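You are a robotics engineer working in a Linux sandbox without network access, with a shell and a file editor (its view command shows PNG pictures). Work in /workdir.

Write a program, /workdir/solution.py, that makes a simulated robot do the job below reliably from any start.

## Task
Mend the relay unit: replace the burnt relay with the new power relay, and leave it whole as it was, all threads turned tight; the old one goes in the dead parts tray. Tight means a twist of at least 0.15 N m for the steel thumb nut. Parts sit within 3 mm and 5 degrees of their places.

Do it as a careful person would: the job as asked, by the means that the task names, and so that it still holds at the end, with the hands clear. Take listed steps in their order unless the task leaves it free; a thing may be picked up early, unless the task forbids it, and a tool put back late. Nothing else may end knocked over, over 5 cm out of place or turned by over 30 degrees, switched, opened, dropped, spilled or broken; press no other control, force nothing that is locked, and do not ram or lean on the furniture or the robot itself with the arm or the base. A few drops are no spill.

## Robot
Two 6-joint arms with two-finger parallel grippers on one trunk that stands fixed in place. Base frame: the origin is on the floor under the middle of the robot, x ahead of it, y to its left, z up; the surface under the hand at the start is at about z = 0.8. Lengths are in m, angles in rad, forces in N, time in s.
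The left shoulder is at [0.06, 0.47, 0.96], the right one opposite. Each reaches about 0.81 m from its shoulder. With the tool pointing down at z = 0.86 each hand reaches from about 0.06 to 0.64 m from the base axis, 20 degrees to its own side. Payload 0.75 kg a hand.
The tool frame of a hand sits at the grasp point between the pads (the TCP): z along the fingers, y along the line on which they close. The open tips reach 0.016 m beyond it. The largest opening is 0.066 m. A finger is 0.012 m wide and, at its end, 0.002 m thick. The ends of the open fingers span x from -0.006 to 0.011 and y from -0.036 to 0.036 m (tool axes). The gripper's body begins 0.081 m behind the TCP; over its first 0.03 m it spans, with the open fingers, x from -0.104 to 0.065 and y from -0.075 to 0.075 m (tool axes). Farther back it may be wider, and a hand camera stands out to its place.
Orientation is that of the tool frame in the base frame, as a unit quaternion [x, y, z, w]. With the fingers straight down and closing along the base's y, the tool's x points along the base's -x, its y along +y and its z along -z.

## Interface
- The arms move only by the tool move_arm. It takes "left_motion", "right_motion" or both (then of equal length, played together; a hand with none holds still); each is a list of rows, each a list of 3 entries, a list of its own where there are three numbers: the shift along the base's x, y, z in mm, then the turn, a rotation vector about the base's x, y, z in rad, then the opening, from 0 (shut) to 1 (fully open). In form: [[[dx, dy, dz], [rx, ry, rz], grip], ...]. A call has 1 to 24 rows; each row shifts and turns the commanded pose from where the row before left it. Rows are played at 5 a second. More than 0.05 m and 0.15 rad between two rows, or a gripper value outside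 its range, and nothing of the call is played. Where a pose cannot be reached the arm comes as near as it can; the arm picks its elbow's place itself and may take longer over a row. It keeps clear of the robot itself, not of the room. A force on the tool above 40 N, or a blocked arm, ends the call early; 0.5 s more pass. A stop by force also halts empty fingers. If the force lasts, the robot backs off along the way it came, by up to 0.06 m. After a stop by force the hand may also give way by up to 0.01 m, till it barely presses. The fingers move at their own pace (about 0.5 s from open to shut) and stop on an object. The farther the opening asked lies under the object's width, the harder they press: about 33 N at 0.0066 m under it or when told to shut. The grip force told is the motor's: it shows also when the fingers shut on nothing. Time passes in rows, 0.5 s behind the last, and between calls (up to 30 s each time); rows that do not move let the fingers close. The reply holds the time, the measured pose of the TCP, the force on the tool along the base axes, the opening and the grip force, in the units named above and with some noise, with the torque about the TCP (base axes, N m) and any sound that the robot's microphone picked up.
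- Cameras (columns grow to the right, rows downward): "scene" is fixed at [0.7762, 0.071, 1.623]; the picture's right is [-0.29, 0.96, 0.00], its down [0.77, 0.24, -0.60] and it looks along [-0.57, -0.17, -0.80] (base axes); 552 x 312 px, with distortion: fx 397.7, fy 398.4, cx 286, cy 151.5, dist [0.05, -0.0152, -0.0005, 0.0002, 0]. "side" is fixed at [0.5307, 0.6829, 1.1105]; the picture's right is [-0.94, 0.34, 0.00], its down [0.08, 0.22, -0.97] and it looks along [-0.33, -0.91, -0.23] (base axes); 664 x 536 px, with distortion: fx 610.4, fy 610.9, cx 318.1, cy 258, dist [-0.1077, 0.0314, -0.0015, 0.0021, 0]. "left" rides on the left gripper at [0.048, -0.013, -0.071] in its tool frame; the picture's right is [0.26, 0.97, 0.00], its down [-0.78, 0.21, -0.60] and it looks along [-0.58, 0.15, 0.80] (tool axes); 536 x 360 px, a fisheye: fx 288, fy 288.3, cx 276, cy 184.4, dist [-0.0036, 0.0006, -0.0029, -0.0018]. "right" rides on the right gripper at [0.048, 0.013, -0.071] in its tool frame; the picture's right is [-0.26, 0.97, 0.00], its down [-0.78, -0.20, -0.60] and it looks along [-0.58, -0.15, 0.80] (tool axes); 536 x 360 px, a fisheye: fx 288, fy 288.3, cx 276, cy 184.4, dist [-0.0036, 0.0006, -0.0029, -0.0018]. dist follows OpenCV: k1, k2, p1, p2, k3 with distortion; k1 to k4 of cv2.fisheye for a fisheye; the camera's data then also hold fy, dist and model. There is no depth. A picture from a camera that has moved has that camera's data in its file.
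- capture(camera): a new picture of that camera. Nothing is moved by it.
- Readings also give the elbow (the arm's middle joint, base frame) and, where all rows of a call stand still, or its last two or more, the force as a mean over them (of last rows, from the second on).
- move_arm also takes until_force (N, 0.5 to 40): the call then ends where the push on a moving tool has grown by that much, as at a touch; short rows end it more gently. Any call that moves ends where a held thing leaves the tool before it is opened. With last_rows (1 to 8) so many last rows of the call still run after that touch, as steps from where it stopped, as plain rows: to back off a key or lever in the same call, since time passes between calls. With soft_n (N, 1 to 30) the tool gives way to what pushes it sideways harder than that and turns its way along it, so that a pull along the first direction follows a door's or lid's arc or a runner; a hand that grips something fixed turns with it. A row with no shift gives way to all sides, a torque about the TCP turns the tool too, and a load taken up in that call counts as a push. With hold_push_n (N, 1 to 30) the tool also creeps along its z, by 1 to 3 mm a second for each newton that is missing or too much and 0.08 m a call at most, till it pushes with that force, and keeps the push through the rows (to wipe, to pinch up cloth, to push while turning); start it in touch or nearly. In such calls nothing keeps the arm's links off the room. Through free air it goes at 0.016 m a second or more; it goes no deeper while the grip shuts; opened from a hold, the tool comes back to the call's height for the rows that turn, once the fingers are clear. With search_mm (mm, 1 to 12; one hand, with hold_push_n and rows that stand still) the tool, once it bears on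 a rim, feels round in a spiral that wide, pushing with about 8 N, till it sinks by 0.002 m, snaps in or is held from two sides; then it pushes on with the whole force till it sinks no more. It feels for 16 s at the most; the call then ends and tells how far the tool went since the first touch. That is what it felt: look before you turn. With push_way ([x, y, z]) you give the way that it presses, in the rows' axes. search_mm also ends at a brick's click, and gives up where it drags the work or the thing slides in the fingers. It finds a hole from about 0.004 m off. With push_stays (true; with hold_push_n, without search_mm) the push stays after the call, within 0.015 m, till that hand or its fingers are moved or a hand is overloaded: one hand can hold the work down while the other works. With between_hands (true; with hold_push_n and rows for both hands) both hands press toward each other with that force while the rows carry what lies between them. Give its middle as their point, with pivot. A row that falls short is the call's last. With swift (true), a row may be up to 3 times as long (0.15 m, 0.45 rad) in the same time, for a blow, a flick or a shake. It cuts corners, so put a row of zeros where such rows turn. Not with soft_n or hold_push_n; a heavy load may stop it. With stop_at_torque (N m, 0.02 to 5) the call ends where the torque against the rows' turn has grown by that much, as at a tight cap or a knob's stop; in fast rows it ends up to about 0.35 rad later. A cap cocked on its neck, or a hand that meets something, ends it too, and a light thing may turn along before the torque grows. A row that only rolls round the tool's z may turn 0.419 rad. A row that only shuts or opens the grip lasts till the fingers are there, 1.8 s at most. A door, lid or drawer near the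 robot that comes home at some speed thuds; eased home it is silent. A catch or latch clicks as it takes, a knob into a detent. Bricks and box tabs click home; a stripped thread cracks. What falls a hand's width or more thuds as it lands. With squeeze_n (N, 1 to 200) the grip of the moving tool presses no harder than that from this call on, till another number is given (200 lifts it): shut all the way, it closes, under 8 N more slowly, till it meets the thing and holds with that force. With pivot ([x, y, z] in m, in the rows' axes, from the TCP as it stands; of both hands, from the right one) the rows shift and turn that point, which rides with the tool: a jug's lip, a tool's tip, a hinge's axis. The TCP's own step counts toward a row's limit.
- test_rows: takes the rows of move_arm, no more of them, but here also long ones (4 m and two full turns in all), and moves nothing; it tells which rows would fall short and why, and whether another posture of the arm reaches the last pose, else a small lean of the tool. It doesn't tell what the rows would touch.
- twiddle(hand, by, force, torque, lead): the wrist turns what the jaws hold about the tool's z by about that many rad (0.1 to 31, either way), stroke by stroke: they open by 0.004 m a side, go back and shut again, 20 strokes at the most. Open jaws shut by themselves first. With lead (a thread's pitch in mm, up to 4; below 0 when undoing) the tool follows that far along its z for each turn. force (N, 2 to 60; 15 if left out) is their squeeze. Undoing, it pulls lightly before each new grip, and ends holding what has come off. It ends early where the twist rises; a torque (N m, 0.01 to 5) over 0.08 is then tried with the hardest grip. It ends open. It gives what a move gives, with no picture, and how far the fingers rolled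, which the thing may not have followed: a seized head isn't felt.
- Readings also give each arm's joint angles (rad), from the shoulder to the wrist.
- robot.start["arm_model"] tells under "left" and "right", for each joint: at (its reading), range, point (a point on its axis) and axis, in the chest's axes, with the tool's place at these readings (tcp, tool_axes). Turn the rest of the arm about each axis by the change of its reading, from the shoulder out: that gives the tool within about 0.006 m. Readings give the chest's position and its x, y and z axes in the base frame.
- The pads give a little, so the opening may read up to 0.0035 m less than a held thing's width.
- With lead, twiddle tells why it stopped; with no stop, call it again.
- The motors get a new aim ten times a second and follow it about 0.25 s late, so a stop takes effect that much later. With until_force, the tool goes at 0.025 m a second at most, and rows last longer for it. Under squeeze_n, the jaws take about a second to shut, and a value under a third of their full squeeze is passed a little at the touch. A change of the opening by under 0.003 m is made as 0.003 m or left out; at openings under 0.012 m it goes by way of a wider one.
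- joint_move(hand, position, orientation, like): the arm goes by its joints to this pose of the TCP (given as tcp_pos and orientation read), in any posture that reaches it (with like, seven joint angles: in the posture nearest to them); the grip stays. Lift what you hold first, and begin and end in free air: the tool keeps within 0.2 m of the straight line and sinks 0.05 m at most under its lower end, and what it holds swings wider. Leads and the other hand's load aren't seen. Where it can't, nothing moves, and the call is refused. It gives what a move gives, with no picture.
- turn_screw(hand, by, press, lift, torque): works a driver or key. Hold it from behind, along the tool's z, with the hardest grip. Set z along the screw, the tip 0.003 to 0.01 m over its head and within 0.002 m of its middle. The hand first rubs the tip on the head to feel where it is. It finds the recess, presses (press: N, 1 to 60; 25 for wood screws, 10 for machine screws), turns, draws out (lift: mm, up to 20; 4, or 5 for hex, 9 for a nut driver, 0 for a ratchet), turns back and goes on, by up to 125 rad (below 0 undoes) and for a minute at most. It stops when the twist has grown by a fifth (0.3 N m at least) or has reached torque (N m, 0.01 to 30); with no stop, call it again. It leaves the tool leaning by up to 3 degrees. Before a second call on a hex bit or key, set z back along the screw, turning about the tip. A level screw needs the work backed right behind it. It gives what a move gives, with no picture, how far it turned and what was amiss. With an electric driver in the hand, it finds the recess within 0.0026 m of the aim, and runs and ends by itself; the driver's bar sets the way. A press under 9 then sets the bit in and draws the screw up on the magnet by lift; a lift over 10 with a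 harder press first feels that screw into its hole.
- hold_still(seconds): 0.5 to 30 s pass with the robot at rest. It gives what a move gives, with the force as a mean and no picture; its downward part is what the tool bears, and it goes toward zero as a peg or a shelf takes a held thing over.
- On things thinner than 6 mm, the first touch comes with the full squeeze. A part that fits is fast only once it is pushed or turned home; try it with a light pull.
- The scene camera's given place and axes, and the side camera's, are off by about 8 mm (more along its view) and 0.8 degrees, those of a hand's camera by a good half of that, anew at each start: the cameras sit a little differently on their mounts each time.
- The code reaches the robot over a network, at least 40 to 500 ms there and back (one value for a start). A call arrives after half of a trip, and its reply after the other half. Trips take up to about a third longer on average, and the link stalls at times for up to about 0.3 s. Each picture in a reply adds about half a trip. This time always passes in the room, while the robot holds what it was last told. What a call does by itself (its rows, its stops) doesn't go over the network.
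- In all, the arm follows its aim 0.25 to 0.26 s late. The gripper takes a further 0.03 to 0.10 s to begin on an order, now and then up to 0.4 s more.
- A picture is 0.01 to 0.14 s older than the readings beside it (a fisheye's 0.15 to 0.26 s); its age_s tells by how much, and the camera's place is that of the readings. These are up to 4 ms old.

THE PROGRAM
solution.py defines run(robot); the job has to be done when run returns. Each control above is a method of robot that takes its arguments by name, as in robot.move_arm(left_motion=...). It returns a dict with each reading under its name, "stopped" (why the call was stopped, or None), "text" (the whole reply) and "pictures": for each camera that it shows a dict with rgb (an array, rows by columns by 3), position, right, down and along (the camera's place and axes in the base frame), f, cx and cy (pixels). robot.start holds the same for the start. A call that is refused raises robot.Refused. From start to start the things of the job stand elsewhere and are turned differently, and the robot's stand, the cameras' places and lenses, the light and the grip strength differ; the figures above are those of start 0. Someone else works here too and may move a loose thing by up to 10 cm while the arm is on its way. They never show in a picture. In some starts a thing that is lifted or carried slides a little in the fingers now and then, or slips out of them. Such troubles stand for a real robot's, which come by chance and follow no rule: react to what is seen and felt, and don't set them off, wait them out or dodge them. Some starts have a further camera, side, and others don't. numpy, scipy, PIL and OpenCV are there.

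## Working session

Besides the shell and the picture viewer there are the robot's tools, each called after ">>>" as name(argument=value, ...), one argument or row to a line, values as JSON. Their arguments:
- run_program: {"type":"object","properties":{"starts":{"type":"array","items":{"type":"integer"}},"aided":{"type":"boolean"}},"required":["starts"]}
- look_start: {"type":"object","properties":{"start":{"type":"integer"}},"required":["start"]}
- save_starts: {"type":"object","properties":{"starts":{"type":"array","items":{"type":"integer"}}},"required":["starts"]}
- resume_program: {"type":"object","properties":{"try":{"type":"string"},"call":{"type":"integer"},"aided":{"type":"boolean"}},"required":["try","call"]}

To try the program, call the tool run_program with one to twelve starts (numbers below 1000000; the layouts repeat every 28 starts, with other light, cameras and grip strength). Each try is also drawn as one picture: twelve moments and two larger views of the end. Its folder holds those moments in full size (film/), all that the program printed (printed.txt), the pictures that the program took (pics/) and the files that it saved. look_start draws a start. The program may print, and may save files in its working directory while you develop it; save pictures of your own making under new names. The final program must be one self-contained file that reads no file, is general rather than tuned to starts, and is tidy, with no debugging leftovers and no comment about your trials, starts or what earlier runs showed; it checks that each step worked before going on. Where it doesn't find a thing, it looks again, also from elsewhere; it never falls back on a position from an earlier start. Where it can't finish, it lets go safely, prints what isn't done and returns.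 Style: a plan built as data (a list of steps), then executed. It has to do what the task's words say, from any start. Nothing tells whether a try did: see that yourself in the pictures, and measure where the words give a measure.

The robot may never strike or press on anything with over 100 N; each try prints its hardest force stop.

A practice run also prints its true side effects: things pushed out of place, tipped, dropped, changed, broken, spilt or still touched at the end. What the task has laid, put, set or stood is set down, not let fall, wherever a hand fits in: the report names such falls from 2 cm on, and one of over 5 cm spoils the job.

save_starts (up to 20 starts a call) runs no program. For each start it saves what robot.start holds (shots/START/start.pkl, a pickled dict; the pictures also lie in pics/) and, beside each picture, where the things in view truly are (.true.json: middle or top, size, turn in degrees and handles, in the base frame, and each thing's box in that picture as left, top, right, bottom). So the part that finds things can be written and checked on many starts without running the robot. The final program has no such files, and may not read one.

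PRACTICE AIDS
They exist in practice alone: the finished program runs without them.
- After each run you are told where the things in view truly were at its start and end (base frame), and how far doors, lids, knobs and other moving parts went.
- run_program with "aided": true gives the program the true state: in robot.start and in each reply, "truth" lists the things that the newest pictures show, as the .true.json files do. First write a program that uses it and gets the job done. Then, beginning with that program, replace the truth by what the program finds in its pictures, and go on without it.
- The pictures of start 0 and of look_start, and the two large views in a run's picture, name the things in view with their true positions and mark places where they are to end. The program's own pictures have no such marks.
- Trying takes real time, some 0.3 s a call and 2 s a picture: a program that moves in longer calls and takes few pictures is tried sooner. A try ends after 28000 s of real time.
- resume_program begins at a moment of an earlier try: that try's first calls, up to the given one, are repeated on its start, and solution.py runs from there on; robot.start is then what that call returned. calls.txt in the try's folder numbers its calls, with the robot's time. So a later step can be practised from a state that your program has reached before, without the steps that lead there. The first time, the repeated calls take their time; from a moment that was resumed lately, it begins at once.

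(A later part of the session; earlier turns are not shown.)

```bash
cd /workdir && wc -l src/*.py && cat src/f_job.py
```

```text
   93 src/a_geom.py
  496 src/b_vision.py
  145 src/b_vision2.py
  277 src/c_arm.py
   51 src/d_cal.py
  189 src/e_hand.py
  835 src/f_job.py
 2086 total


# ---------------------------------------------------------------- the job

SURVEY = [(0.06, 0.19, 0, 0), (0.05, 0.16, 1.2, 0), (0.05, 0.17, -1.2, 0),
          (0.09, 0.2, 0.3, 0.3), (0.02, 0.18, -0.5, -0.25), (0.03, 0.16, 0, 0)]
RELAY_VIEWS = [(0.09, 0), (0.08, 0.9), (0.06, 1.8), (0.08, -0.9), (0.05, -1.8), (0.04, 0.3), (0.08, 2.6), (0.11, 1.3)]
NUT_TURNS = [spin(way) @ rot([tilt, 0, 0]) for tilt, count in ((0, 1), (0.8, 8), (np.pi / 2, 18), (np.pi, 1))
             for way in np.arange(count) * 2 * np.pi / count]
COVER_TILTS = [np.eye(3)] + [rot(np.multiply(axis, tilt)) for axis in COMPASS[1:] for tilt in (0.25, 0.5, 0.75)]
COVER_ROOM = [(-0.045, 0.085), (0.045, 0.085)]
YARD_ROOM = [(0, 0.05), (0.07, 0.08), (0.14, 0.06)]
LOWEST = [-np.inf, -np.inf, BENCH + 0.0045]
ALONG = spin(np.pi) @ DOWN
LEAD = MM / (2 * np.pi)
THREAD = 0.006
WOUND = 2.75
TIGHT = 0.165


def gripper_hull(opening):
    """Points on the underside of the gripper's body and on its fingers (tool frame), and the room each needs."""
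    body = np.mgrid[-104:65:13j, -75:75:11j, -81:-81:1j].reshape(3, -1).T
    camera = np.mgrid[30:68:3j, -8:34:3j, -58:-58:1j].reshape(3, -1).T
    fingers = [(x, side * (opening / MM / 2 + y), z) for z in np.arange(15, -67, -4.5) for side in (-1, 1)
               for x in np.linspace(0.36 * z - 7, 12 - 0.18 * z, 4) for y in (1.6 - 0.1 * z, 10 - 0.52 * z)]
    points = np.vstack([body, camera, fingers]) * MM
    return points, np.interp(-points[:, 2], [-0.016, 0.06], [0.003, 0.012])


GRIPPER = gripper_hull(0.042)


class Job:
    """The steps of the job. Each may be called again after a mishap and goes on from there."""

    def __init__(self, robot):
        self.link = Link(robot)
        self.right, self.left = self.hands = [Hand(self.link, hand) for hand in HANDS]
        self.bench = Bench()
        self.unit = Thing("relay unit", cover_shape((0, 0)), 0.085, 0.15)
        self.tray = Thing("dead parts tray", tray_shape(), 0.024, 0.1)
        self.holder = Thing("relay holder", holder_shape(), 0.008, 0.06)
        self.cover, self.nuts = Cover(), [Nut(stud) for stud in STUDS]
        self.relay, self.burnt = Relay(burnt=False), Relay(burnt=True)
        self.socket = None
        self.chance = np.random.default_rng(0)

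    # ---- keeping track

    def mark(self, part, fitted):
        """Notes that a part has left or joined the unit, which changes the unit's looks."""
        part.fitted = fitted
        if self.cover.fitted:
            self.unit.shape = cover_shape([nut.rise if nut.fitted else None for nut in self.nuts])
            self.unit.level = 0.085
        else:
            odd = "burnt" if self.burnt.fitted else "good" if self.relay.fitted else "empty"
            self.unit.shape = open_shape([odd if i == self.socket else "good" for i in range(3)])
            self.unit.level = 0.029

    def others(self, part):
        """The things that stand about, other than this one."""
        things = [self.unit, self.tray, self.holder, self.cover, *self.nuts, self.relay, self.burnt]
        return [thing for thing in things if thing is not part and thing.pose is not None and not thing.fitted]

    def free_place(self, hand, part, discs, wish, promised=()):
        """A point on the bench with room for a part, clear also of the spots promised to other parts."""
        taken = [(thing.pose[:3, 3], thing.berth) for thing in self.others(part)]
        taken += [(other.spot[:3, 3], other.berth + 0.03) for other in promised]
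        return self.bench.place_for(discs, hand.shoulder, wish, taken)

    def ground(self, points):
        """These points, dropped onto the unit or the bench."""
        over = (np.abs(apply(inv(self.unit.pose), points)[..., :2]) < [0.09, 0.06]).all(-1)
        return points * [1, 1, 0] + np.multiply.outer(BENCH + over * self.unit.level, UP)

    def use(self, hand):
        """Gets the other hand out of the way."""
        (self.left if hand is self.right else self.right).rest()
        return hand

    # ---- finding things

    def mask_alikes(self, picture, thing):
        """Masks what could be taken for the thing."""
        poses = []
        if isinstance(thing, Nut):
            poses = [self.stud(nut, 0.085) if nut.fitted else nut.pose for nut in self.nuts if nut is not thing]
            if not self.relay.fitted:
                picture.hide(apply(self.relay.pose, self.relay.shape.points), 3)
        elif isinstance(thing, Relay) and self.socket is not None:
            poses = [self.socket_pose(index) for index in range(3) if index != self.socket]
            poses += [self.relay.pose] * (thing is self.burnt)
        for T in poses:
            picture.hide(apply(T, thing.shape.points), 3)
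        return picture

    def look_for(self, hand, thing, point, back, height, roll):
        """A picture around a point; a hand with a load looks past it."""
        if hand.load:
            hand.travel(hand.view(point, 0.02, height, roll, 0.1), 0.02)
        else:
            hand.grip = 1.0
            hand.travel(hand.view(point, back, height, roll), 0.02)
        return self.mask_alikes(hand.look(), thing)

    def find_flat(self, hand, thing, span=0.13):
        """Finds the unit or the tray around its last place."""
        near = thing.standing(thing.pose)
        for roll, height in ((0, 1.03), (1.2, 1.0), (-1.2, 1.0), (2.5, 1.0), (0, 1.1)):
            shot = self.look_for(hand, thing, near[:3, 3], 0.09, height, roll)
            if thing.refit(shot, spot_flat(shot, thing.shape, thing.level, near, span)):
                return
        raise Trouble(f"the {thing.name} is not to be seen")

    def find_holder(self):
        """Looks for the holder beside the new relay; if it does not show, that whole place is avoided."""
        near = shift(*self.relay.pose[:2, 3], BENCH)
        for roll in (0, 1.2, -1.2):
            shot = self.look_for(self.right, self.holder, near[:3, 3], 0.05, 0.99, roll)
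            squares = spot_flat(shot, self.holder.shape, self.holder.level, near, 0.11)[:3]
            if self.holder.refit(shot, [T @ pose(spin(turn * np.pi / 2)) for T in squares for turn in range(4)]):
                return
        self.bench.votes[self.bench.distances(near[:3, 3]) < 0.09] = -1

    def look_round(self, hand, part, point, back, height):
        """Pictures of a point from three sides."""
        turn = self.chance.uniform(-0.4, 0.4)
        return [self.look_for(hand, part, point, back, height, turn + roll) for roll in (-1.7, 0, 1.7)]

    def steel_patches(self, nut, shots, last):
        """Where lone patches of a nut's colour lie; first those that are near its last place and show often."""
        places = [place - UP * 0.011 for shot in shots for level in (0.011, 0.096)
                  for place, _, _ in patches_of(shot, nut, np.r_[last[:2], BENCH + level], 0.3)]
        places = [place for place in places if abs(self.ground(place)[2] - place[2]) < 0.01]
        return sorted(places, key=lambda place: norm((place - last)[:2])
                      - 0.1 * sum(norm(place - other) < 0.012 for other in places))[:9]

    def nut_leads(self, nut):
        """Where a nut may rest, and within what span: on its stud, at a patch of its colour, in the tray."""
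        last = self.stud(nut, 0.085)[:3, 3] if nut.fitted else nut.pose[:3, 3]
        if nut.fitted:
            yield last, 0.01
        for count, near in enumerate(np.r_[last[:2], BENCH] + np.multiply(COMPASS, 0.15)):
            if nut.hand.reaches(near):
                for place in self.steel_patches(nut, self.look_round(nut.hand, nut, near, 0.04, 1.03), last):
                    yield place, 0.016
            if count == 0 and norm((self.tray.pose[:3, 3] - last)[:2]) < 0.2:
                yield self.tray.pose[:3, 3], 0.06

    def match_nut(self, nut, shots, near, span):
        """The merit and the pose of the best match for a nut around a place on the cover or the bench."""
        if near[2] > BENCH + 0.04:
            ground, guesses = grid(near, span, 0.002), [self.stud(nut, z * MM) for z in (85, 88, 91, 96)]
        else:
            ground, guesses = np.vstack([grid(near + UP * z * MM, span, 0.002) for z in (0, 5, 10)]), []
            for shot in shots:
                shot.hide(apply(self.unit.pose, COVER_HULL), 2)
        fit = fit_tumbled(shots, nut.shape, NUT_TURNS, ground, 0.002, (4, 3, 2, 2), guesses)
        middle = (fit.pose @ nut.middle)[:3, 3]
        contrast = 0.45 if self.in_tray(middle) else steel_contrast(shots, apply(fit.pose, nut.shape.points))
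        return (fit.score + contrast) * (fit.count > 60 and middle[2] > self.ground(middle)[2]), fit.pose

    def find_nut(self, nut):
        """Finds a nut's pose, on its stud or however it lies; the longer the search, the poorer a match will do."""
        self.find_flat(nut.hand, self.unit)
        searched, matches = [], []
        for near, span in self.nut_leads(nut):
            if nut.hand.reaches(near) and all(norm(near - place) > 0.012 for place in searched):
                shots = self.look_round(nut.hand, nut, near, 0.02, max(near[2] + 0.1, 0.95))
                searched.append(near)
                matches.append(self.match_nut(nut, shots, near, span))
                merit, T = max(matches, key=lambda match: match[0])
                if merit > max(1.27 - 0.025 * len(searched), 1.08):
                    off = gap(self.stud(nut, 0.085), T)
                    nut.pose, nut.rise, nut.lost = T, np.clip(off[2], 0, THREAD), False
                    return self.mark(nut, norm(off[:2]) < 0.004 and abs(off[2]) < 0.009 and T[2, 2] > 0.95)
        raise Trouble("the thumb nut is not to be seen")

    def find_cover(self):
        """Finds the loose cover's pose; it may lean on the unit."""
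        last = self.cover.pose
        turns = [spin(heading(last) + turn) @ tilt for turn in np.arange(-0.6, 0.61, 0.15) for tilt in COVER_TILTS]
        turns += [spin(heading(last) + side * turn) for turn in np.arange(0.75, 1.6, 0.15) for side in (-1, 1)]
        ground = np.vstack([grid([*last[:2, 3], BENCH + z], 0.112, 0.008) for z in (0, 0.024, 0.048, 0.072, 0.096)])
        for height in (1.08, 1.04, 1.12):
            shots = self.look_round(self.right, self.cover, ground.mean(0), 0.06, height)
            fit = fit_tumbled(shots, self.cover.shape, turns, ground, 0.008, (12, 8, 5, 3, 2, 2))
            if fit.score > 0.62:
                self.cover.pose = fit.pose
                return
        raise Trouble("the cover is not to be seen")

    def relay_leads(self, hand, relay):
        """Places where a relay may be: where it was, then patches of its colour anywhere."""
        near = np.r_[self.unit.pose[:2, 3] + [0.05, -0.2], BENCH + 0.02]
        if relay.pose is not None:
            near = self.ground((relay.pose @ relay.middle)[:3, 3]) + UP * 0.02
            yield near
        for picture in self.overviews():
            for place, _, _ in patches_of(self.mask_alikes(picture, relay), relay, near, 0.6)[:3]:
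                if hand.reaches(place):
                    yield place

    def find_relay(self, hand, relay):
        """Finds a relay's pose, however it lies, from the three views that show most of its colour."""
        for near in self.relay_leads(hand, relay):
            hand, sightings = self.use(hand), []
            for count, (back, roll) in enumerate(RELAY_VIEWS):
                shot = self.look_for(hand, relay, near, back, max(near[2] + 0.12, 0.95), roll)
                for near, blob, area in patches_of(shot, relay, near, 0.04 if sightings else 0.15)[:1]:
                    sightings.append((area, shot, blob))
                views = [view[1:] for view in sorted(sightings, key=lambda view: -view[0])[:3]]
                if count == 2 and not views:
                    break
                if count >= 4 and len(views) == 3 and any(view[0] is shot or count == 4 for view in views):
                    T, merit = match_relay(views, relay.colour, near)
                    if merit > (0.8 if relay is self.relay and count < 7 else 0.6):
                        relay.pose = self.read_label(relay, [view[0] for view in views], T) if T[2, 2] > 0.95 else T
                        relay.lost = False
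                        off = np.ones(6) if self.socket is None else gap(self.socket_pose(), relay.pose)
                        return self.mark(relay, norm(off[:3]) < 0.006 and T[2, 2] > 0.95)
        raise Trouble(f"the {relay.name} is not to be seen")

    def read_label(self, relay, shots, T):
        """An upright relay's pose, turned so that the label's bold line is on its +y side."""
        guesses = [levelled(T) @ pose(spin(turn)) for turn in (0, np.pi / 2)]
        views = [(shot, shot.pose) for shot in shots]
        T = best_fit(relay.shape, views, guesses, [0.004] * 3 + [0.02, 0.02, 0.1]).pose
        bold = np.nansum([shade(shot, T, -6.5, -2.5) - shade(shot, T, 2.5, 6.5) for shot in shots])
        return T if bold > 0 else T @ pose(spin(np.pi))

    def find(self, hand, thing):
        if isinstance(thing, Nut):
            self.find_nut(thing)
        elif isinstance(thing, Relay):
            self.find_relay(hand, thing)
        elif thing is self.cover:
            self.find_cover()
        else:
            self.find_flat(hand, thing)

    # ---- working by sight

    def approach(self, hand, thing, goal, rises=(0.065, 0.03)):
        """Brings the hand over goal(), which hangs on the thing's pose, by sight. Returns the last picture."""
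        opening, confirmed = hand.grip, False
        for _ in range(4):
            for rise in rises:
                hand.grip, aim, last = opening, goal(), thing.pose
                hand.travel(hand.leaned(shift(z=rise) @ aim), 0.003)
                shot = hand.look()
                if not thing.refit(shot, [last]) and not confirmed:
                    thing.lost = isinstance(thing, Part)
                    (self.set_upright if isinstance(thing, (Nut, Relay)) else self.find)(hand, thing)
                    confirmed = norm(gap(last, thing.pose)[:2]) < 0.004
                    break
                if norm(gap(aim, goal())[:2]) > 0.012:
                    break
            else:
                return shot
        raise Trouble(f"the {thing.name} does not stay in sight")

    def pick(self, hand, part, grip):
        """Takes a standing part; grip() is the tool's pose for that."""
        hand.grip = (part.width + 0.02) / 0.066
        self.approach(hand, part, grip)
        part.lost = True
        hand.close_in(grip())
        hand.grasp(part)
        hand.lift(0.02)
        hand.look()

    def steer(self, hand, place, level=0.0):
        """Shifts the load sideways, by sight of both it and the unit, till it is in line with place() at this level."""
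        for _ in range(4):
            if not self.unit.refit(hand.look(), [self.unit.pose]):
< truncated lines 287-500 >
...ol has to be, as it points now, for a nut that is this far undone."""
        return self.stud(nut, 0.0945 + rise)[:3, 3] - nut.hand.tool[:3, 2] * 0.0105

    def ring_nut(self, nut, end):
        """Puts the open fingers round a nut, with the wrist wound up to this angle."""
        hand = nut.hand
        hand.grip = 0.56
        self.approach(hand, self.unit, lambda: self.stud(nut, 0.085) @ self.nut_grip(nut), (0.045, 0.028))
        grip = self.stud(nut, 0.085) @ self.nut_grip(nut)
        hand.go(shift(z=0.024) @ grip, 0.002)
        hand.find_axis(end)
        hand.go(turned(hand.tool, swing_to(hand.tool[:3, 2], grip[:3, 2])), 0.002)
        hand.settle(self.aim_at_nut(nut, 0.022), 0.001)
        if not hand.creep(self.aim_at_nut(nut, nut.rise) - hand.tool[:3, 3], 0.007, 7):
            raise Trouble("something is in the way of the fingers at the nut")

    def stroke(self, nut, angle, pace=0.4, **options):
        """Winds back, takes the nut, turns it and lets go; tells whether a rising twist ended the turn."""
        hand = nut.hand
        hand.wind(-angle / 2 - 0.1 * np.sign(angle), -angle / 2)
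        self.unit.refit(hand.look(), [self.unit.pose])
        hand.settle(self.aim_at_nut(nut, nut.rise), 0.001)
        hand.pinch(nut)
        before, axis = hand.joints()[5], hand.axis
        reply = hand.play(hand.rolls(angle, -angle * LEAD, pace), **options)
        nut.rise = np.clip(nut.rise - (hand.joints()[5] - before) * LEAD, 0, THREAD)
        self.mark(nut, True)
        hand.set_grip(0.037)
        if reply["stopped"]:
            hand.play([np.r_[0, 0, 0, swing_to(hand.axis, axis)], np.zeros(6)])
        return bool(reply["stopped"])

    def lift_off(self, nut):
        """Tries a light pull on a nut; tells whether it has come off its stud."""
        hand = nut.hand
        hand.wind(0)
        hand.settle(self.aim_at_nut(nut, nut.rise), 0.0007)
        nut.pose = self.stud(nut, 0.085 + nut.rise)
        hand.grasp(nut)
        if hand.creep(UP * 0.013, 0.002, 8):
            return True
        hand.load = None
        hand.set_grip(0.037)
        return False

    def unscrew(self, nut):
        self.ring_nut(nut, WOUND)
        for _ in range(16):
            if nut.rise > THREAD - 0.0006 and self.lift_off(nut):
                return self.mark(nut, False)
            self.stroke(nut, -2 * WOUND)
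        raise Trouble("the nut does not come off")

    def fetch_nut(self, nut):
        self.fetch(self.use(nut.hand), nut)
        if nut.fitted:
            self.unscrew(nut)

    def take_nut_off(self, index):
        nut = self.nuts[index]
        self.fetch_nut(nut)
        nut.hand.put_down(nut.spot)

    def put_nut_on(self, index):
        nut = self.nuts[index]
        self.fetch_nut(nut)
        self.approach(nut.hand, self.unit, lambda: self.stud(nut, 0.098) @ inv(nut.hand.hold), (0.028,))
        self.line_up(nut.hand, lambda: self.stud(nut, 0.102))
        self.seat(nut.hand, self.stud(nut, 0.091), 0.01, 0.002, 6)
        nut.hand.release(0.02)
        nut.rise = THREAD
        self.mark(nut, True)

    def screw_down(self, nut):
        """Long strokes would roll the fingers off a tight nut, so the last ones are short and slow."""
        met, stiff = 0, False
        for _ in range(32):
            if nut.rise > 0.0002 and not stiff:
                stiff = self.stroke(nut, min(2 * WOUND, nut.rise / LEAD - 0.6), stop_at_torque=0.1)
            else:
                stiff = self.stroke(nut, 0.5, 0.05, stop_at_torque=TIGHT)
                met += stiff
            if met == 2:
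                self.stroke(nut, 0.45, 0.05)
                self.stroke(nut, 0.45, 0.05)
                return
        raise Trouble("the nut does not get tight")

    def tighten_nut(self, index):
        """Turns a nut down till it is tight; one that has given trouble is put on afresh, unless it is down."""
        nut = self.nuts[index]
        hand = self.use(nut.hand)
        if nut.lost and not hand.load:
            self.find_nut(nut)
            if nut.rise > 0.002 or not nut.fitted:
                self.put_nut_on(index)
        elif not nut.fitted:
            self.put_nut_on(index)
        nut.lost = True
        self.ring_nut(nut, -WOUND)
        self.screw_down(nut)
        hand.slide(UP * 0.03)
        if self.misfit(hand, nut, lambda: self.stud(nut, 0.085), 0.0003)[2] > 0.002:
            raise Trouble("the nut is not down on the cover")
        nut.lost = False

    # ---- the cover

    def cover_grip(self):
        """The tool's pose in the cover's frame: on the handle, leaned to reach high over the unit."""
        high = self.unit.pose @ shift(z=0.092)
        T = high @ pose(ALONG, UP * 0.1035)
        return inv(high) @ self.right.leaned(T, apply(T, [0.009, 0, 0.016]), T[:3, 1])

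    def pick_cover(self):
        """Takes the loose cover from the bench, or from the unit if it has fallen back there."""
        hand, grip = self.right, self.cover_grip()
        if self.cover.lost:
            self.find_cover()
        self.pick(hand, self.cover, lambda: hand.within_roll(self.cover.pose @ grip))
        if norm(gap(hand.carried, self.unit.pose)[:2]) < 0.17:
            hand.lift(BENCH + 0.087 - hand.carried[2, 3])

    def take_cover_off(self):
        hand = self.use(self.right)
        if self.cover.fitted:
            hand.grip = 0.5
            self.approach(hand, self.unit, lambda: self.unit.pose @ self.cover_grip())
            hand.close_in(self.unit.pose @ self.cover_grip())
            self.cover.pose = self.unit.pose
            hand.grasp(self.cover)
            self.mark(self.cover, False)
            hand.lift(0.087)
        elif not hand.load:
            self.pick_cover()
        hand.put_down(self.cover.spot)

    def put_cover_on(self):
        """The held cover hides the unit, so the unit is measured first."""
        hand = self.use(self.right)
        if hand.load or self.cover.lost:
            self.take_cover_off()
        hand.grip = 0.7
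        self.approach(hand, self.unit, lambda: self.unit.pose @ self.cover_grip(), (0.065, 0.045))
        self.pick_cover()
        hand.travel(self.unit.pose @ shift(z=0.088) @ inv(hand.hold), 0.002)
        hand.look()
        hand.go(self.unit.pose @ shift(z=0.083) @ inv(hand.hold), 0.0007)
        for height in (0.06, 0.04, 0.021):
            if not hand.creep(apply(self.unit.pose, UP * height) - hand.carried[:3, 3], 0.007, 6):
                raise Trouble("the cover catches on something")
            hand.look()
        hand.go(self.unit.pose @ shift(z=0.02) @ inv(hand.hold), 0.0006)
        self.seat(hand, self.unit.pose, 0.018, 0.004, 6)
        hand.release()
        self.mark(self.cover, True)

    # ---- the swap

    def socket_pose(self, index=None):
        """The pose of a relay that sits in this socket, or else in the burnt one's."""
        x, y = SOCKETS[self.socket if index is None else index]
        return self.unit.pose @ shift(x * MM, y * MM, 0.032)

    def find_burnt(self):
        """The burnt relay is the one whose top is dark."""
        hand = self.use(self.right)
        hand.grip = 1.0
        for x, y in ((0.03, -0.028), (0.04, -0.045), (0.015, -0.015)):
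            shot = self.approach(hand, self.unit, lambda: self.unit.pose @ pose(ALONG, [x, y, 0]), (0.165,))
            shades = [shade(shot, self.socket_pose(index), -7, 7) for index in range(3)]
            if not np.isnan(shades).any() and np.diff(np.sort(shades))[0] > 0.5:
                self.socket = int(np.argmin(shades))
                return self.mark(self.burnt, True)
        raise Trouble("no relay looks burnt")

    def take_seated(self, relay):
        """Grips a relay that sits in the socket."""
        hand, grip = self.right, pose(ALONG, UP * 0.043)
        hand.grip = 0.62
        self.approach(hand, self.unit, lambda: self.socket_pose() @ grip)
        relay.pose = self.socket_pose()
        hand.close_in(hand.leaned(relay.pose @ grip))
        hand.grasp(relay)

    def pull_burnt(self):
        """Rocks the relay out under a light pull; a straight pull would lift the unit."""
        hand = self.use(self.right)
        if self.burnt.lost:
            self.find_relay(hand, self.burnt)
        if not self.burnt.fitted:
            return
        if not hand.load:
            self.take_seated(self.burnt)
        foot, still = UP * -0.035, np.zeros(6)
        for angle in np.repeat([0.05, 0.08, 0.1, 0.1, 0.1, 0.12, 0.12, 0.12], 2) * ([1, -1] * 8):
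            for _ in range(4):
                if hand.read("force")[2] > -9:
                    hand.play([np.r_[UP * 0.0016, 0, 0, 0], still])
            if hand.carried[2, 3] > self.burnt.pose[2, 3] + 0.011:
                self.mark(self.burnt, False)
                hand.creep(UP * 0.03, 0.01, 14)
                return
            turn = self.unit.pose[:3, 0] * angle
            rock = np.r_[foot - rot(turn) @ foot, turn] / 2
            hand.play([rock, rock, still, still, -rock, -rock, still])
        hand.release()
        raise Trouble("the burnt relay does not come out")

    def hand_over(self):
        """The hands meet in a V; the left takes the relay by the faces that the right leaves free."""
        give = spin(1.4) @ rot([0, -0.96, 0]) @ -UP
        take = give * [1, -1, 1]
        across = unit(np.cross(give, take))
        self.left.rest()
        self.left.grip, ahead = 1.0, (self.unit.pose[0, 3] + self.tray.pose[0, 3]) / 2
        self.right.travel(pose(np.c_[across, np.cross(give, across), give], [ahead, -0.014, 1.0]), 0.003)
        self.burnt.pose = self.right.carried
        tip = apply(self.burnt.pose, UP * 0.025) + take * 0.004
        grip = pose(np.c_[np.cross(take, across), -across, take], tip) @ inv(PAD)
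        self.left.travel(grip @ shift(z=-0.07), 0.003)
        self.left.go(grip, 0.002, 0.012)
        self.left.grasp(self.burnt)
        self.right.release(0.06)

    def in_tray(self, point):
        return (np.abs(apply(inv(self.tray.pose), point)) < [0.06, 0.045, 0.035]).all()

    def bin_burnt(self):
        """The left hand, which reaches the tray, lays the burnt relay in it."""
        left, right, burnt = self.left, self.right, self.burnt
        if not left.load and not right.load:
            self.find_relay(min(self.hands, key=lambda hand: hand.distance(burnt.pose)), burnt)
            if burnt.fitted:
                self.pull_burnt()
            else:
                hand = self.use(left if left.distance(burnt.pose) < 0.62 else right)
                grip = self.best_grip(hand, burnt)
                if self.in_tray((burnt.pose @ burnt.middle)[:3, 3]) and self.crowding(burnt, grip) > 0.002:
                    return
                self.take_tumbled(hand, burnt, grip)
        if not left.load:
            self.hand_over()
        elif right.load:
            right.release(0.06)
        self.use(left)
        self.find_flat(left, self.tray)
        centre = np.r_[self.tray.pose[:2, 3], BENCH]
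        R = squared(left.view(centre, 0, BENCH) @ left.hold, UP)[:3, :3]
        left.put_down(burnt.shape.resting(R, centre + UP * 0.005))
        shot = self.look_for(left, self.tray, centre, 0.05, 0.97, 0)
        floor = shot.colours(shot.pixels(grid(centre + UP * 0.005, 0.04, 0.002))).mean(1)
        if np.mean(floor < 0.5 * np.percentile(floor, 75)) < 0.08:
            raise Trouble("the burnt relay does not show in the tray")

    def plug_relay(self):
        """Sets the new relay's pins in the socket, pushes it home, tries it with a light pull and sets it square."""
        hand, relay = self.use(self.right), self.relay
        self.fetch(hand, relay)
        if not relay.fitted:
            self.approach(hand, self.unit, lambda: self.socket_pose() @ inv(hand.hold), (0.074, 0.04))
            self.line_up(hand, lambda: self.socket_pose() @ shift(z=0.013))
            self.seat(hand, self.socket_pose(), 0.012, 0.0065, 9)
            self.mark(relay, True)
        if not hand.load:
            self.take_seated(relay)
        self.steer(hand, self.socket_pose, 0.035)
        hand.creep(UP * (self.socket_pose()[2, 3] - 0.001 - hand.carried[2, 3]), 0.003, 30)
        if hand.creep(UP * 0.007, 0.003, 5):
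            raise Trouble("the socket does not hold the new relay")
        self.steer(hand, self.socket_pose, 0.035)
        hand.release(0.04)
        if norm(self.misfit(hand, relay, self.socket_pose, 0.001)) > 0.002:
            relay.lost = True
            raise Trouble("the new relay is not home")

    # ---- the end

    def stand_clear(self):
        for hand in self.hands:
            hand.rest()

    def loosen(self):
        """Opens fingers that a mishap has left shut on something they do not carry."""
        for hand in self.hands:
            if not hand.load and hand.grip == 0:
                hand.set_grip(hand.width + 0.014)

    def let_go(self):
        """Sets down whatever is held, on free bench, and takes the hands away."""
        for hand in self.hands:
            try:
                self.loosen()
                if hand.load:
                    part = hand.load
                    room = COVER_ROOM if part is self.cover else [(0, 0.05)]
                    point = self.free_place(hand, part, room, hand.tool[:3, 3])
                    hand.put_down(part.shape.resting(hand.carried[:3, :3], point))
                hand.rest()
            except (Trouble, self.link.robot.Refused) as trouble:
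                print(f"The {hand.hand} hand could not clear away: {trouble}")


PLAN = [
    ("find the unit and calibrate the hands", Job.calibrate),
    ("map the bench", Job.map_bench),
    ("stand the new relay up", Job.stand_relay),
    ("choose places for the parts", Job.choose_spots),
    ("take off the left nut", Job.take_nut_off, 0),
    ("take off the right nut", Job.take_nut_off, 1),
    ("take off the cover", Job.take_cover_off),
    ("find the burnt relay", Job.find_burnt),
    ("pull out the burnt relay", Job.pull_burnt),
    ("lay the burnt relay in the tray", Job.bin_burnt),
    ("plug in the new relay", Job.plug_relay),
    ("put the cover on", Job.put_cover_on),
    ("put the right nut on", Job.put_nut_on, 1),
    ("tighten the right nut", Job.tighten_nut, 1),
    ("put the left nut on", Job.put_nut_on, 0),
    ("tighten the left nut", Job.tighten_nut, 0),
    ("take the hands away", Job.stand_clear),
]
TRIES = 5


def attempt(job, title, step, *arguments):
    for _ in range(TRIES):
        try:
            job.loosen()
            step(job, *arguments)
            return True
        except (Trouble, job.link.robot.Refused) as trouble:
            print(f"Could not {title}: {trouble}.")
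    return False


def run(robot):
    job = Job(robot)
    for index, entry in enumerate(PLAN):
        if not attempt(job, *entry):
            job.let_go()
            print("Not done:", "; ".join(entry[0] for entry in PLAN[index:]))
            return
    print("The relay unit is mended.")
```

```bash
cd /workdir && sed -n 280,505p src/f_job.py
```

```text
            way = (apply(place(), UP * level) - apply(hand.carried, UP * level)) * [1, 1, 0]
            if norm(way) < 0.0005:
                break
            hand.settle(hand.tool[:3, 3] + way, 0.0004)

    def line_up(self, hand, place):
        hand.go(hand.leaned(place() @ inv(hand.hold), place()[:3, 3]), 0.0007)
        self.steer(hand, place)

    def seat(self, hand, place, clear, entered, force):
        """Lowers the load from a clear height till it has entered its place; where it catches, feels round."""
        def height():
            return hand.carried[2, 3] - place[2, 3]

        for offset in np.multiply(COMPASS, 0.0015):
            hand.settle(hand.tool[:3, 3] + apply(place, offset + UP * clear) - hand.carried[:3, 3], 0.0004)
            hand.creep(-UP * (clear + 0.004), 0.0025, 5)
            if height() > entered:
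                hand.feel_in(force)
            if height() < entered:
                return
            hand.creep(UP * max(clear - height(), 0.002), 0.004, 12)
            hand.look()
        raise Trouble(f"the {hand.load.name} does not go into its place")

    def misfit(self, hand, part, place, play):
        """How far a part's top is seen from where it should be when the part sits at place()."""
        def top():
            return apply(place(), UP * part.level)

        shot = self.approach(hand, self.unit, lambda: hand.view(top(), 0.005, top()[2]), (0.045,))
        guesses = [place() @ shift(z=z * MM) for z in (0, 3, 6, 9)]
        spread = [play, play, 0.004, 30 * play, 30 * play, 0.01]
        fit = best_fit(part.shape, [(shot, shot.pose)], guesses, spread, (4, 3, 2, 2))
        if fit.score < 0.4:
            part.lost = True
            raise Trouble(f"the {part.name} does not show in its place")
        return apply(fit.pose, UP * part.level) - top()

    # ---- small parts, however they lie

    def crowding(self, part, T):
        """By how much the open gripper, on its way in to this grip on a part, lacks room."""
        points, needs = GRIPPER
        points, needs = apply(T, np.vstack([points, points - UP * 0.025])), np.tile(needs, 2)
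        rooms = [thing.shape.room(apply(inv(thing.pose), points)) for thing in self.others(part)
                 if norm(thing.pose[:3, 3] - T[:3, 3]) < thing.berth + 0.15]
        rooms.append(points[:, 2] - BENCH - 2 * (needs - 0.003))
        return max((needs - np.min(rooms, 0)).max(), 0)

    def best_grip(self, hand, part):
        """The best grip across a tumbled part: near to upright, square to the part, in reach and with room."""
        M, choices = part.pose @ part.middle, []
        tips = [M[:3, 3] - UP * 0.003, M[:3, 3] + M[:3, 2] * part.leeway, M[:3, 3] + UP * part.leeway / 2]
        for face, slant, pitch, rank in product(range(part.faces), np.linspace(-0.3, 0.3, 5),
                                                np.linspace(-0.6, 0.6, 7), range(3)):
            y = M[:3, :3] @ spin(face * 2 * np.pi / part.faces)[:, 1]
            if abs(y[2]) < 0.72:
                level, side = unit(y * [1, 1, 0]), slant - np.arcsin(y[2])
                R = np.c_[np.cross(UP, level), level, -UP] @ rot([side, 0, 0]) @ rot([0, pitch, 0])
                T = pose(R, np.maximum(tips[rank], LOWEST)) @ inv(PAD)
                askew = abs(wrap(np.arccos(R[:, 2] @ M[:3, 2]), np.pi / 2))
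                cost = (300 * self.crowding(part, T) + 100 * max(hand.stretch(T) - 0.585, 0) + 2 * abs(slant)
                        + 0.6 * abs(side) + 0.5 * abs(pitch) + 0.3 * askew + 5 * max(askew - 0.62, 0) + 0.3 * rank)
                choices.append((cost + self.chance.uniform(0, 0.1), T))
        choices = sorted(choices, key=lambda choice: choice[0])[:30]
        return min(choices, key=lambda choice: choice[0] + 0.05 * hand.roll_at(choice[1]) ** 2)[1]

    def take_tumbled(self, hand, part, grip, *square):
        """Closes on a part's sides, which the pads set square and centre."""
        hand.grip, part.lost = 0.64, True
        hand.close_in(hand.within_roll(grip), 0.04, 0.006)
        hand.grasp(part)
        middle, part.lost = hand.hold @ part.middle, True
        middle[1, 3] = 0
        hand.hold = squared(middle, *[way @ hand.tool[:3, :3] for way in square], np.eye(3)[1]) @ inv(part.middle)
        hand.lift(0.03)

    def lay_out(self, hand, part, yard):
        """Sets a part down flat on free bench; one that lies gets its foot to the right."""
        if not hand.load:
            self.take_tumbled(hand, part, self.best_grip(hand, part))
        held = squared(hand.hold, np.eye(3)[1], UP)[:3, :3]
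        R = max((spin(side * np.pi / 2) @ DOWN @ held for side in (1, -1)), key=lambda R: round(R[1, 2]))
        hand.put_down(part.shape.resting(R, yard))

    def tip_up(self, hand, part, yard):
        """Takes a laid-out part at a slant, turns it a quarter toward upright and sets it down again."""
        M = part.pose @ part.middle
        foot = unit(M[:3, 2] * [-1, -1, 0]) if M[2, 2] > -0.5 else np.array([0, -1, 0])
        R = np.c_[foot, np.cross(foot, UP), -UP] @ rot([0, 0.61, 0])
        tip = np.maximum(M[:3, 3] + R[:, 2] * 0.004, LOWEST)
        self.take_tumbled(hand, part, pose(R, tip) @ inv(PAD), UP)
        R = rot(hand.tool[:3, 1] * (part.tip - np.pi / 2)) @ hand.carried[:3, :3]
        hand.put_down(part.shape.resting(R, yard + [0, 0.14, 0]), floor=0.885)

    def top_grip(self, hand, part):
        if isinstance(part, Relay):
            return hand.within_roll(part.pose @ pose(ALONG, UP * 0.047))
        point = part.pose[:3, 3]
        part.pose = pose(spin(hand.bearing(point)), point)
        return hand.leaned(part.pose @ self.nut_grip(part), point + UP * 0.0095)

    def set_upright(self, hand, part):
        """Brings a loose relay or nut onto its foot, with room to be taken from above."""
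        for _ in range(9):
            if part.lost and not hand.load:
                self.find(hand, part)
            if part.fitted:
                return
            M = part.pose @ part.middle
            if not hand.load and M[2, 2] > 0.95 and self.crowding(part, self.top_grip(hand, part)) < 0.004:
                return
            yard = self.free_place(hand, part, YARD_ROOM, hand.shoulder + [0.34, 0, 0])
            if not hand.load and max(M[1, 2], -M[2, 2]) > 0.9 and norm(M[:2, 3] - yard[:2]) < 0.04:
                self.tip_up(hand, part, yard)
            else:
                self.lay_out(hand, part, yard)
        raise Trouble(f"the {part.name} does not stay upright")

    def fetch(self, hand, part):
        """Takes a relay or nut from above, unless it turns out to sit in its place on the unit."""
        if part.lost or not hand.load:
            self.set_upright(hand, part)
            if not part.fitted:
                self.pick(hand, part, lambda: self.top_grip(hand, part))

    # ---- getting to know the bench

    def overviews(self):
        """Pictures of the whole bench: from the fixed cameras, then from the hands held high."""
        for hand in self.hands:
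            hand.rest()
        for camera in ("scene", "side"):
            if camera in self.link.robot.start["pictures"]:
                yield self.link.overview(camera)
        for hand in self.hands:
            for side in (0.2, 0.45):
                hand.travel(pose(DOWN, [0.28, side * np.sign(hand.shoulder[1]), 1.1]), 0.02)
                yield hand.look()
            hand.rest()

    def spot_unit(self):
        for picture in self.overviews():
            fit = spot_cover(picture, self.unit.shape)
            if fit and fit.score > 0.65:
                return pose(spin(heading(fit.pose)), [*fit.pose[:2, 3], BENCH])
        raise Trouble("the relay unit is not to be seen")

    def survey(self, hand, anchor):
        """Looks at the unit from several sides and calibrates the hand on it."""
        hand.grip, shots, top = 0.6, [], apply(anchor, [0, 0, 0.085])
        for back, height, roll, lean in SURVEY:
            R = spin(hand.bearing(top) + roll)
            view = pose(R @ rot([0, lean, 0]) @ DOWN, anchor[:3, 3] + R @ [-back, 0, height])
            view = hand.leaned(view, top, spare=0.008)
            view[2, 3] = max(view[2, 3], 0.958)
            hand.go(hand.leaned(view, spare=0.008), 0.03, 0.04)
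            self.link.call("hold_still", seconds=0.5)
            shots.append(hand.shoot(masked=False))
        return learn_arm(hand, shots, self.unit.shape, anchor)

    def calibrate(self):
        """Both hands learn their true places from the unit, which the fixed camera watches meanwhile."""
        before = self.spot_unit()
        by_right = self.survey(self.use(self.right), before)
        by_left = self.survey(self.use(self.left), by_right)
        if norm(gap(before, self.spot_unit()) * [1, 1, 0, 0, 0, 0.1]) > 0.007:
            raise Trouble("the unit has been moved")
        self.left.bias, self.unit.pose = by_right @ inv(by_left), by_right

    def map_bench(self):
        """Finds the bare bench, the tray, the new relay and its holder."""
        self.bench = Bench()
        for hand in self.hands:
            hand.grip = 1.0
            for side in (0.7, 0.5, 0.27):
                hand.travel(pose(DOWN, [0.3, side * np.sign(hand.shoulder[1]), 1.07]), 0.02)
                self.bench.add(hand.look())
            hand.rest()
        self.tray.pose = shift(0.03, 0.22) @ self.unit.pose
        self.find_flat(self.left, self.tray, 0.22)
        self.find_relay(self.right, self.relay)
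        self.find_holder()

    def stand_relay(self):
        self.set_upright(self.use(self.right), self.relay)

    def choose_spots(self):
        """Finds places where the cover and the nuts can wait, and gives each nut to the nearer hand."""
        point = self.free_place(self.right, self.cover, COVER_ROOM, self.right.shoulder + [0.34, -0.35, 0])
        self.cover.spot = pose(spin(-np.pi / 2), point - UP * 0.024)
        for index, nut in enumerate(self.nuts):
            stud = self.unit.pose @ shift(*nut.stud)
            nut.hand = min(self.hands, key=lambda hand: hand.distance(stud))
            wish = stud[:3, 3] + [0.1, 0, 0]
            point = self.free_place(nut.hand, nut, [(0, 0.05)], wish, [self.cover] + self.nuts[:index])
            nut.spot = pose(spin(nut.hand.bearing(point)), point)

    # ---- the nuts

    def stud(self, nut, height):
        """The pose of a nut whose foot is this high on its stud."""
        point = apply(self.unit.pose, [*nut.stud, height])
        return pose(spin(nut.hand.bearing(point)), point)

    def nut_grip(self, nut):
        """The tool's pose in the nut's frame: leaned as far as the way to the stud asks for."""
        top = self.stud(nut, 0.106)
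        return inv(top) @ nut.hand.leaned(top @ pose(DOWN, UP * 0.02), apply(top, UP * 0.0095), spare=0.006)

    def aim_at_nut(self, nut, rise):
        """Where the tool has to be, as it points now, for a nut that is this far undone."""
        return self.stud(nut, 0.0945 + rise)[:3, 3] - nut.hand.tool[:3, 2] * 0.0105

    def ring_nut(self, nut, end):
        """Puts the open fingers round a nut, with the wrist wound up to this angle."""
        hand = nut.hand
        hand.grip = 0.56
        self.approach(hand, self.unit, lambda: self.stud(nut, 0.085) @ self.nut_grip(nut), (0.045, 0.028))
        grip = self.stud(nut, 0.085) @ self.nut_grip(nut)
        hand.go(shift(z=0.024) @ grip, 0.002)
        hand.find_axis(end)
        hand.go(turned(hand.tool, swing_to(hand.tool[:3, 2], grip[:3, 2])), 0.002)
        hand.settle(self.aim_at_nut(nut, 0.022), 0.001)
        if not hand.creep(self.aim_at_nut(nut, nut.rise) - hand.tool[:3, 3], 0.007, 7):
```

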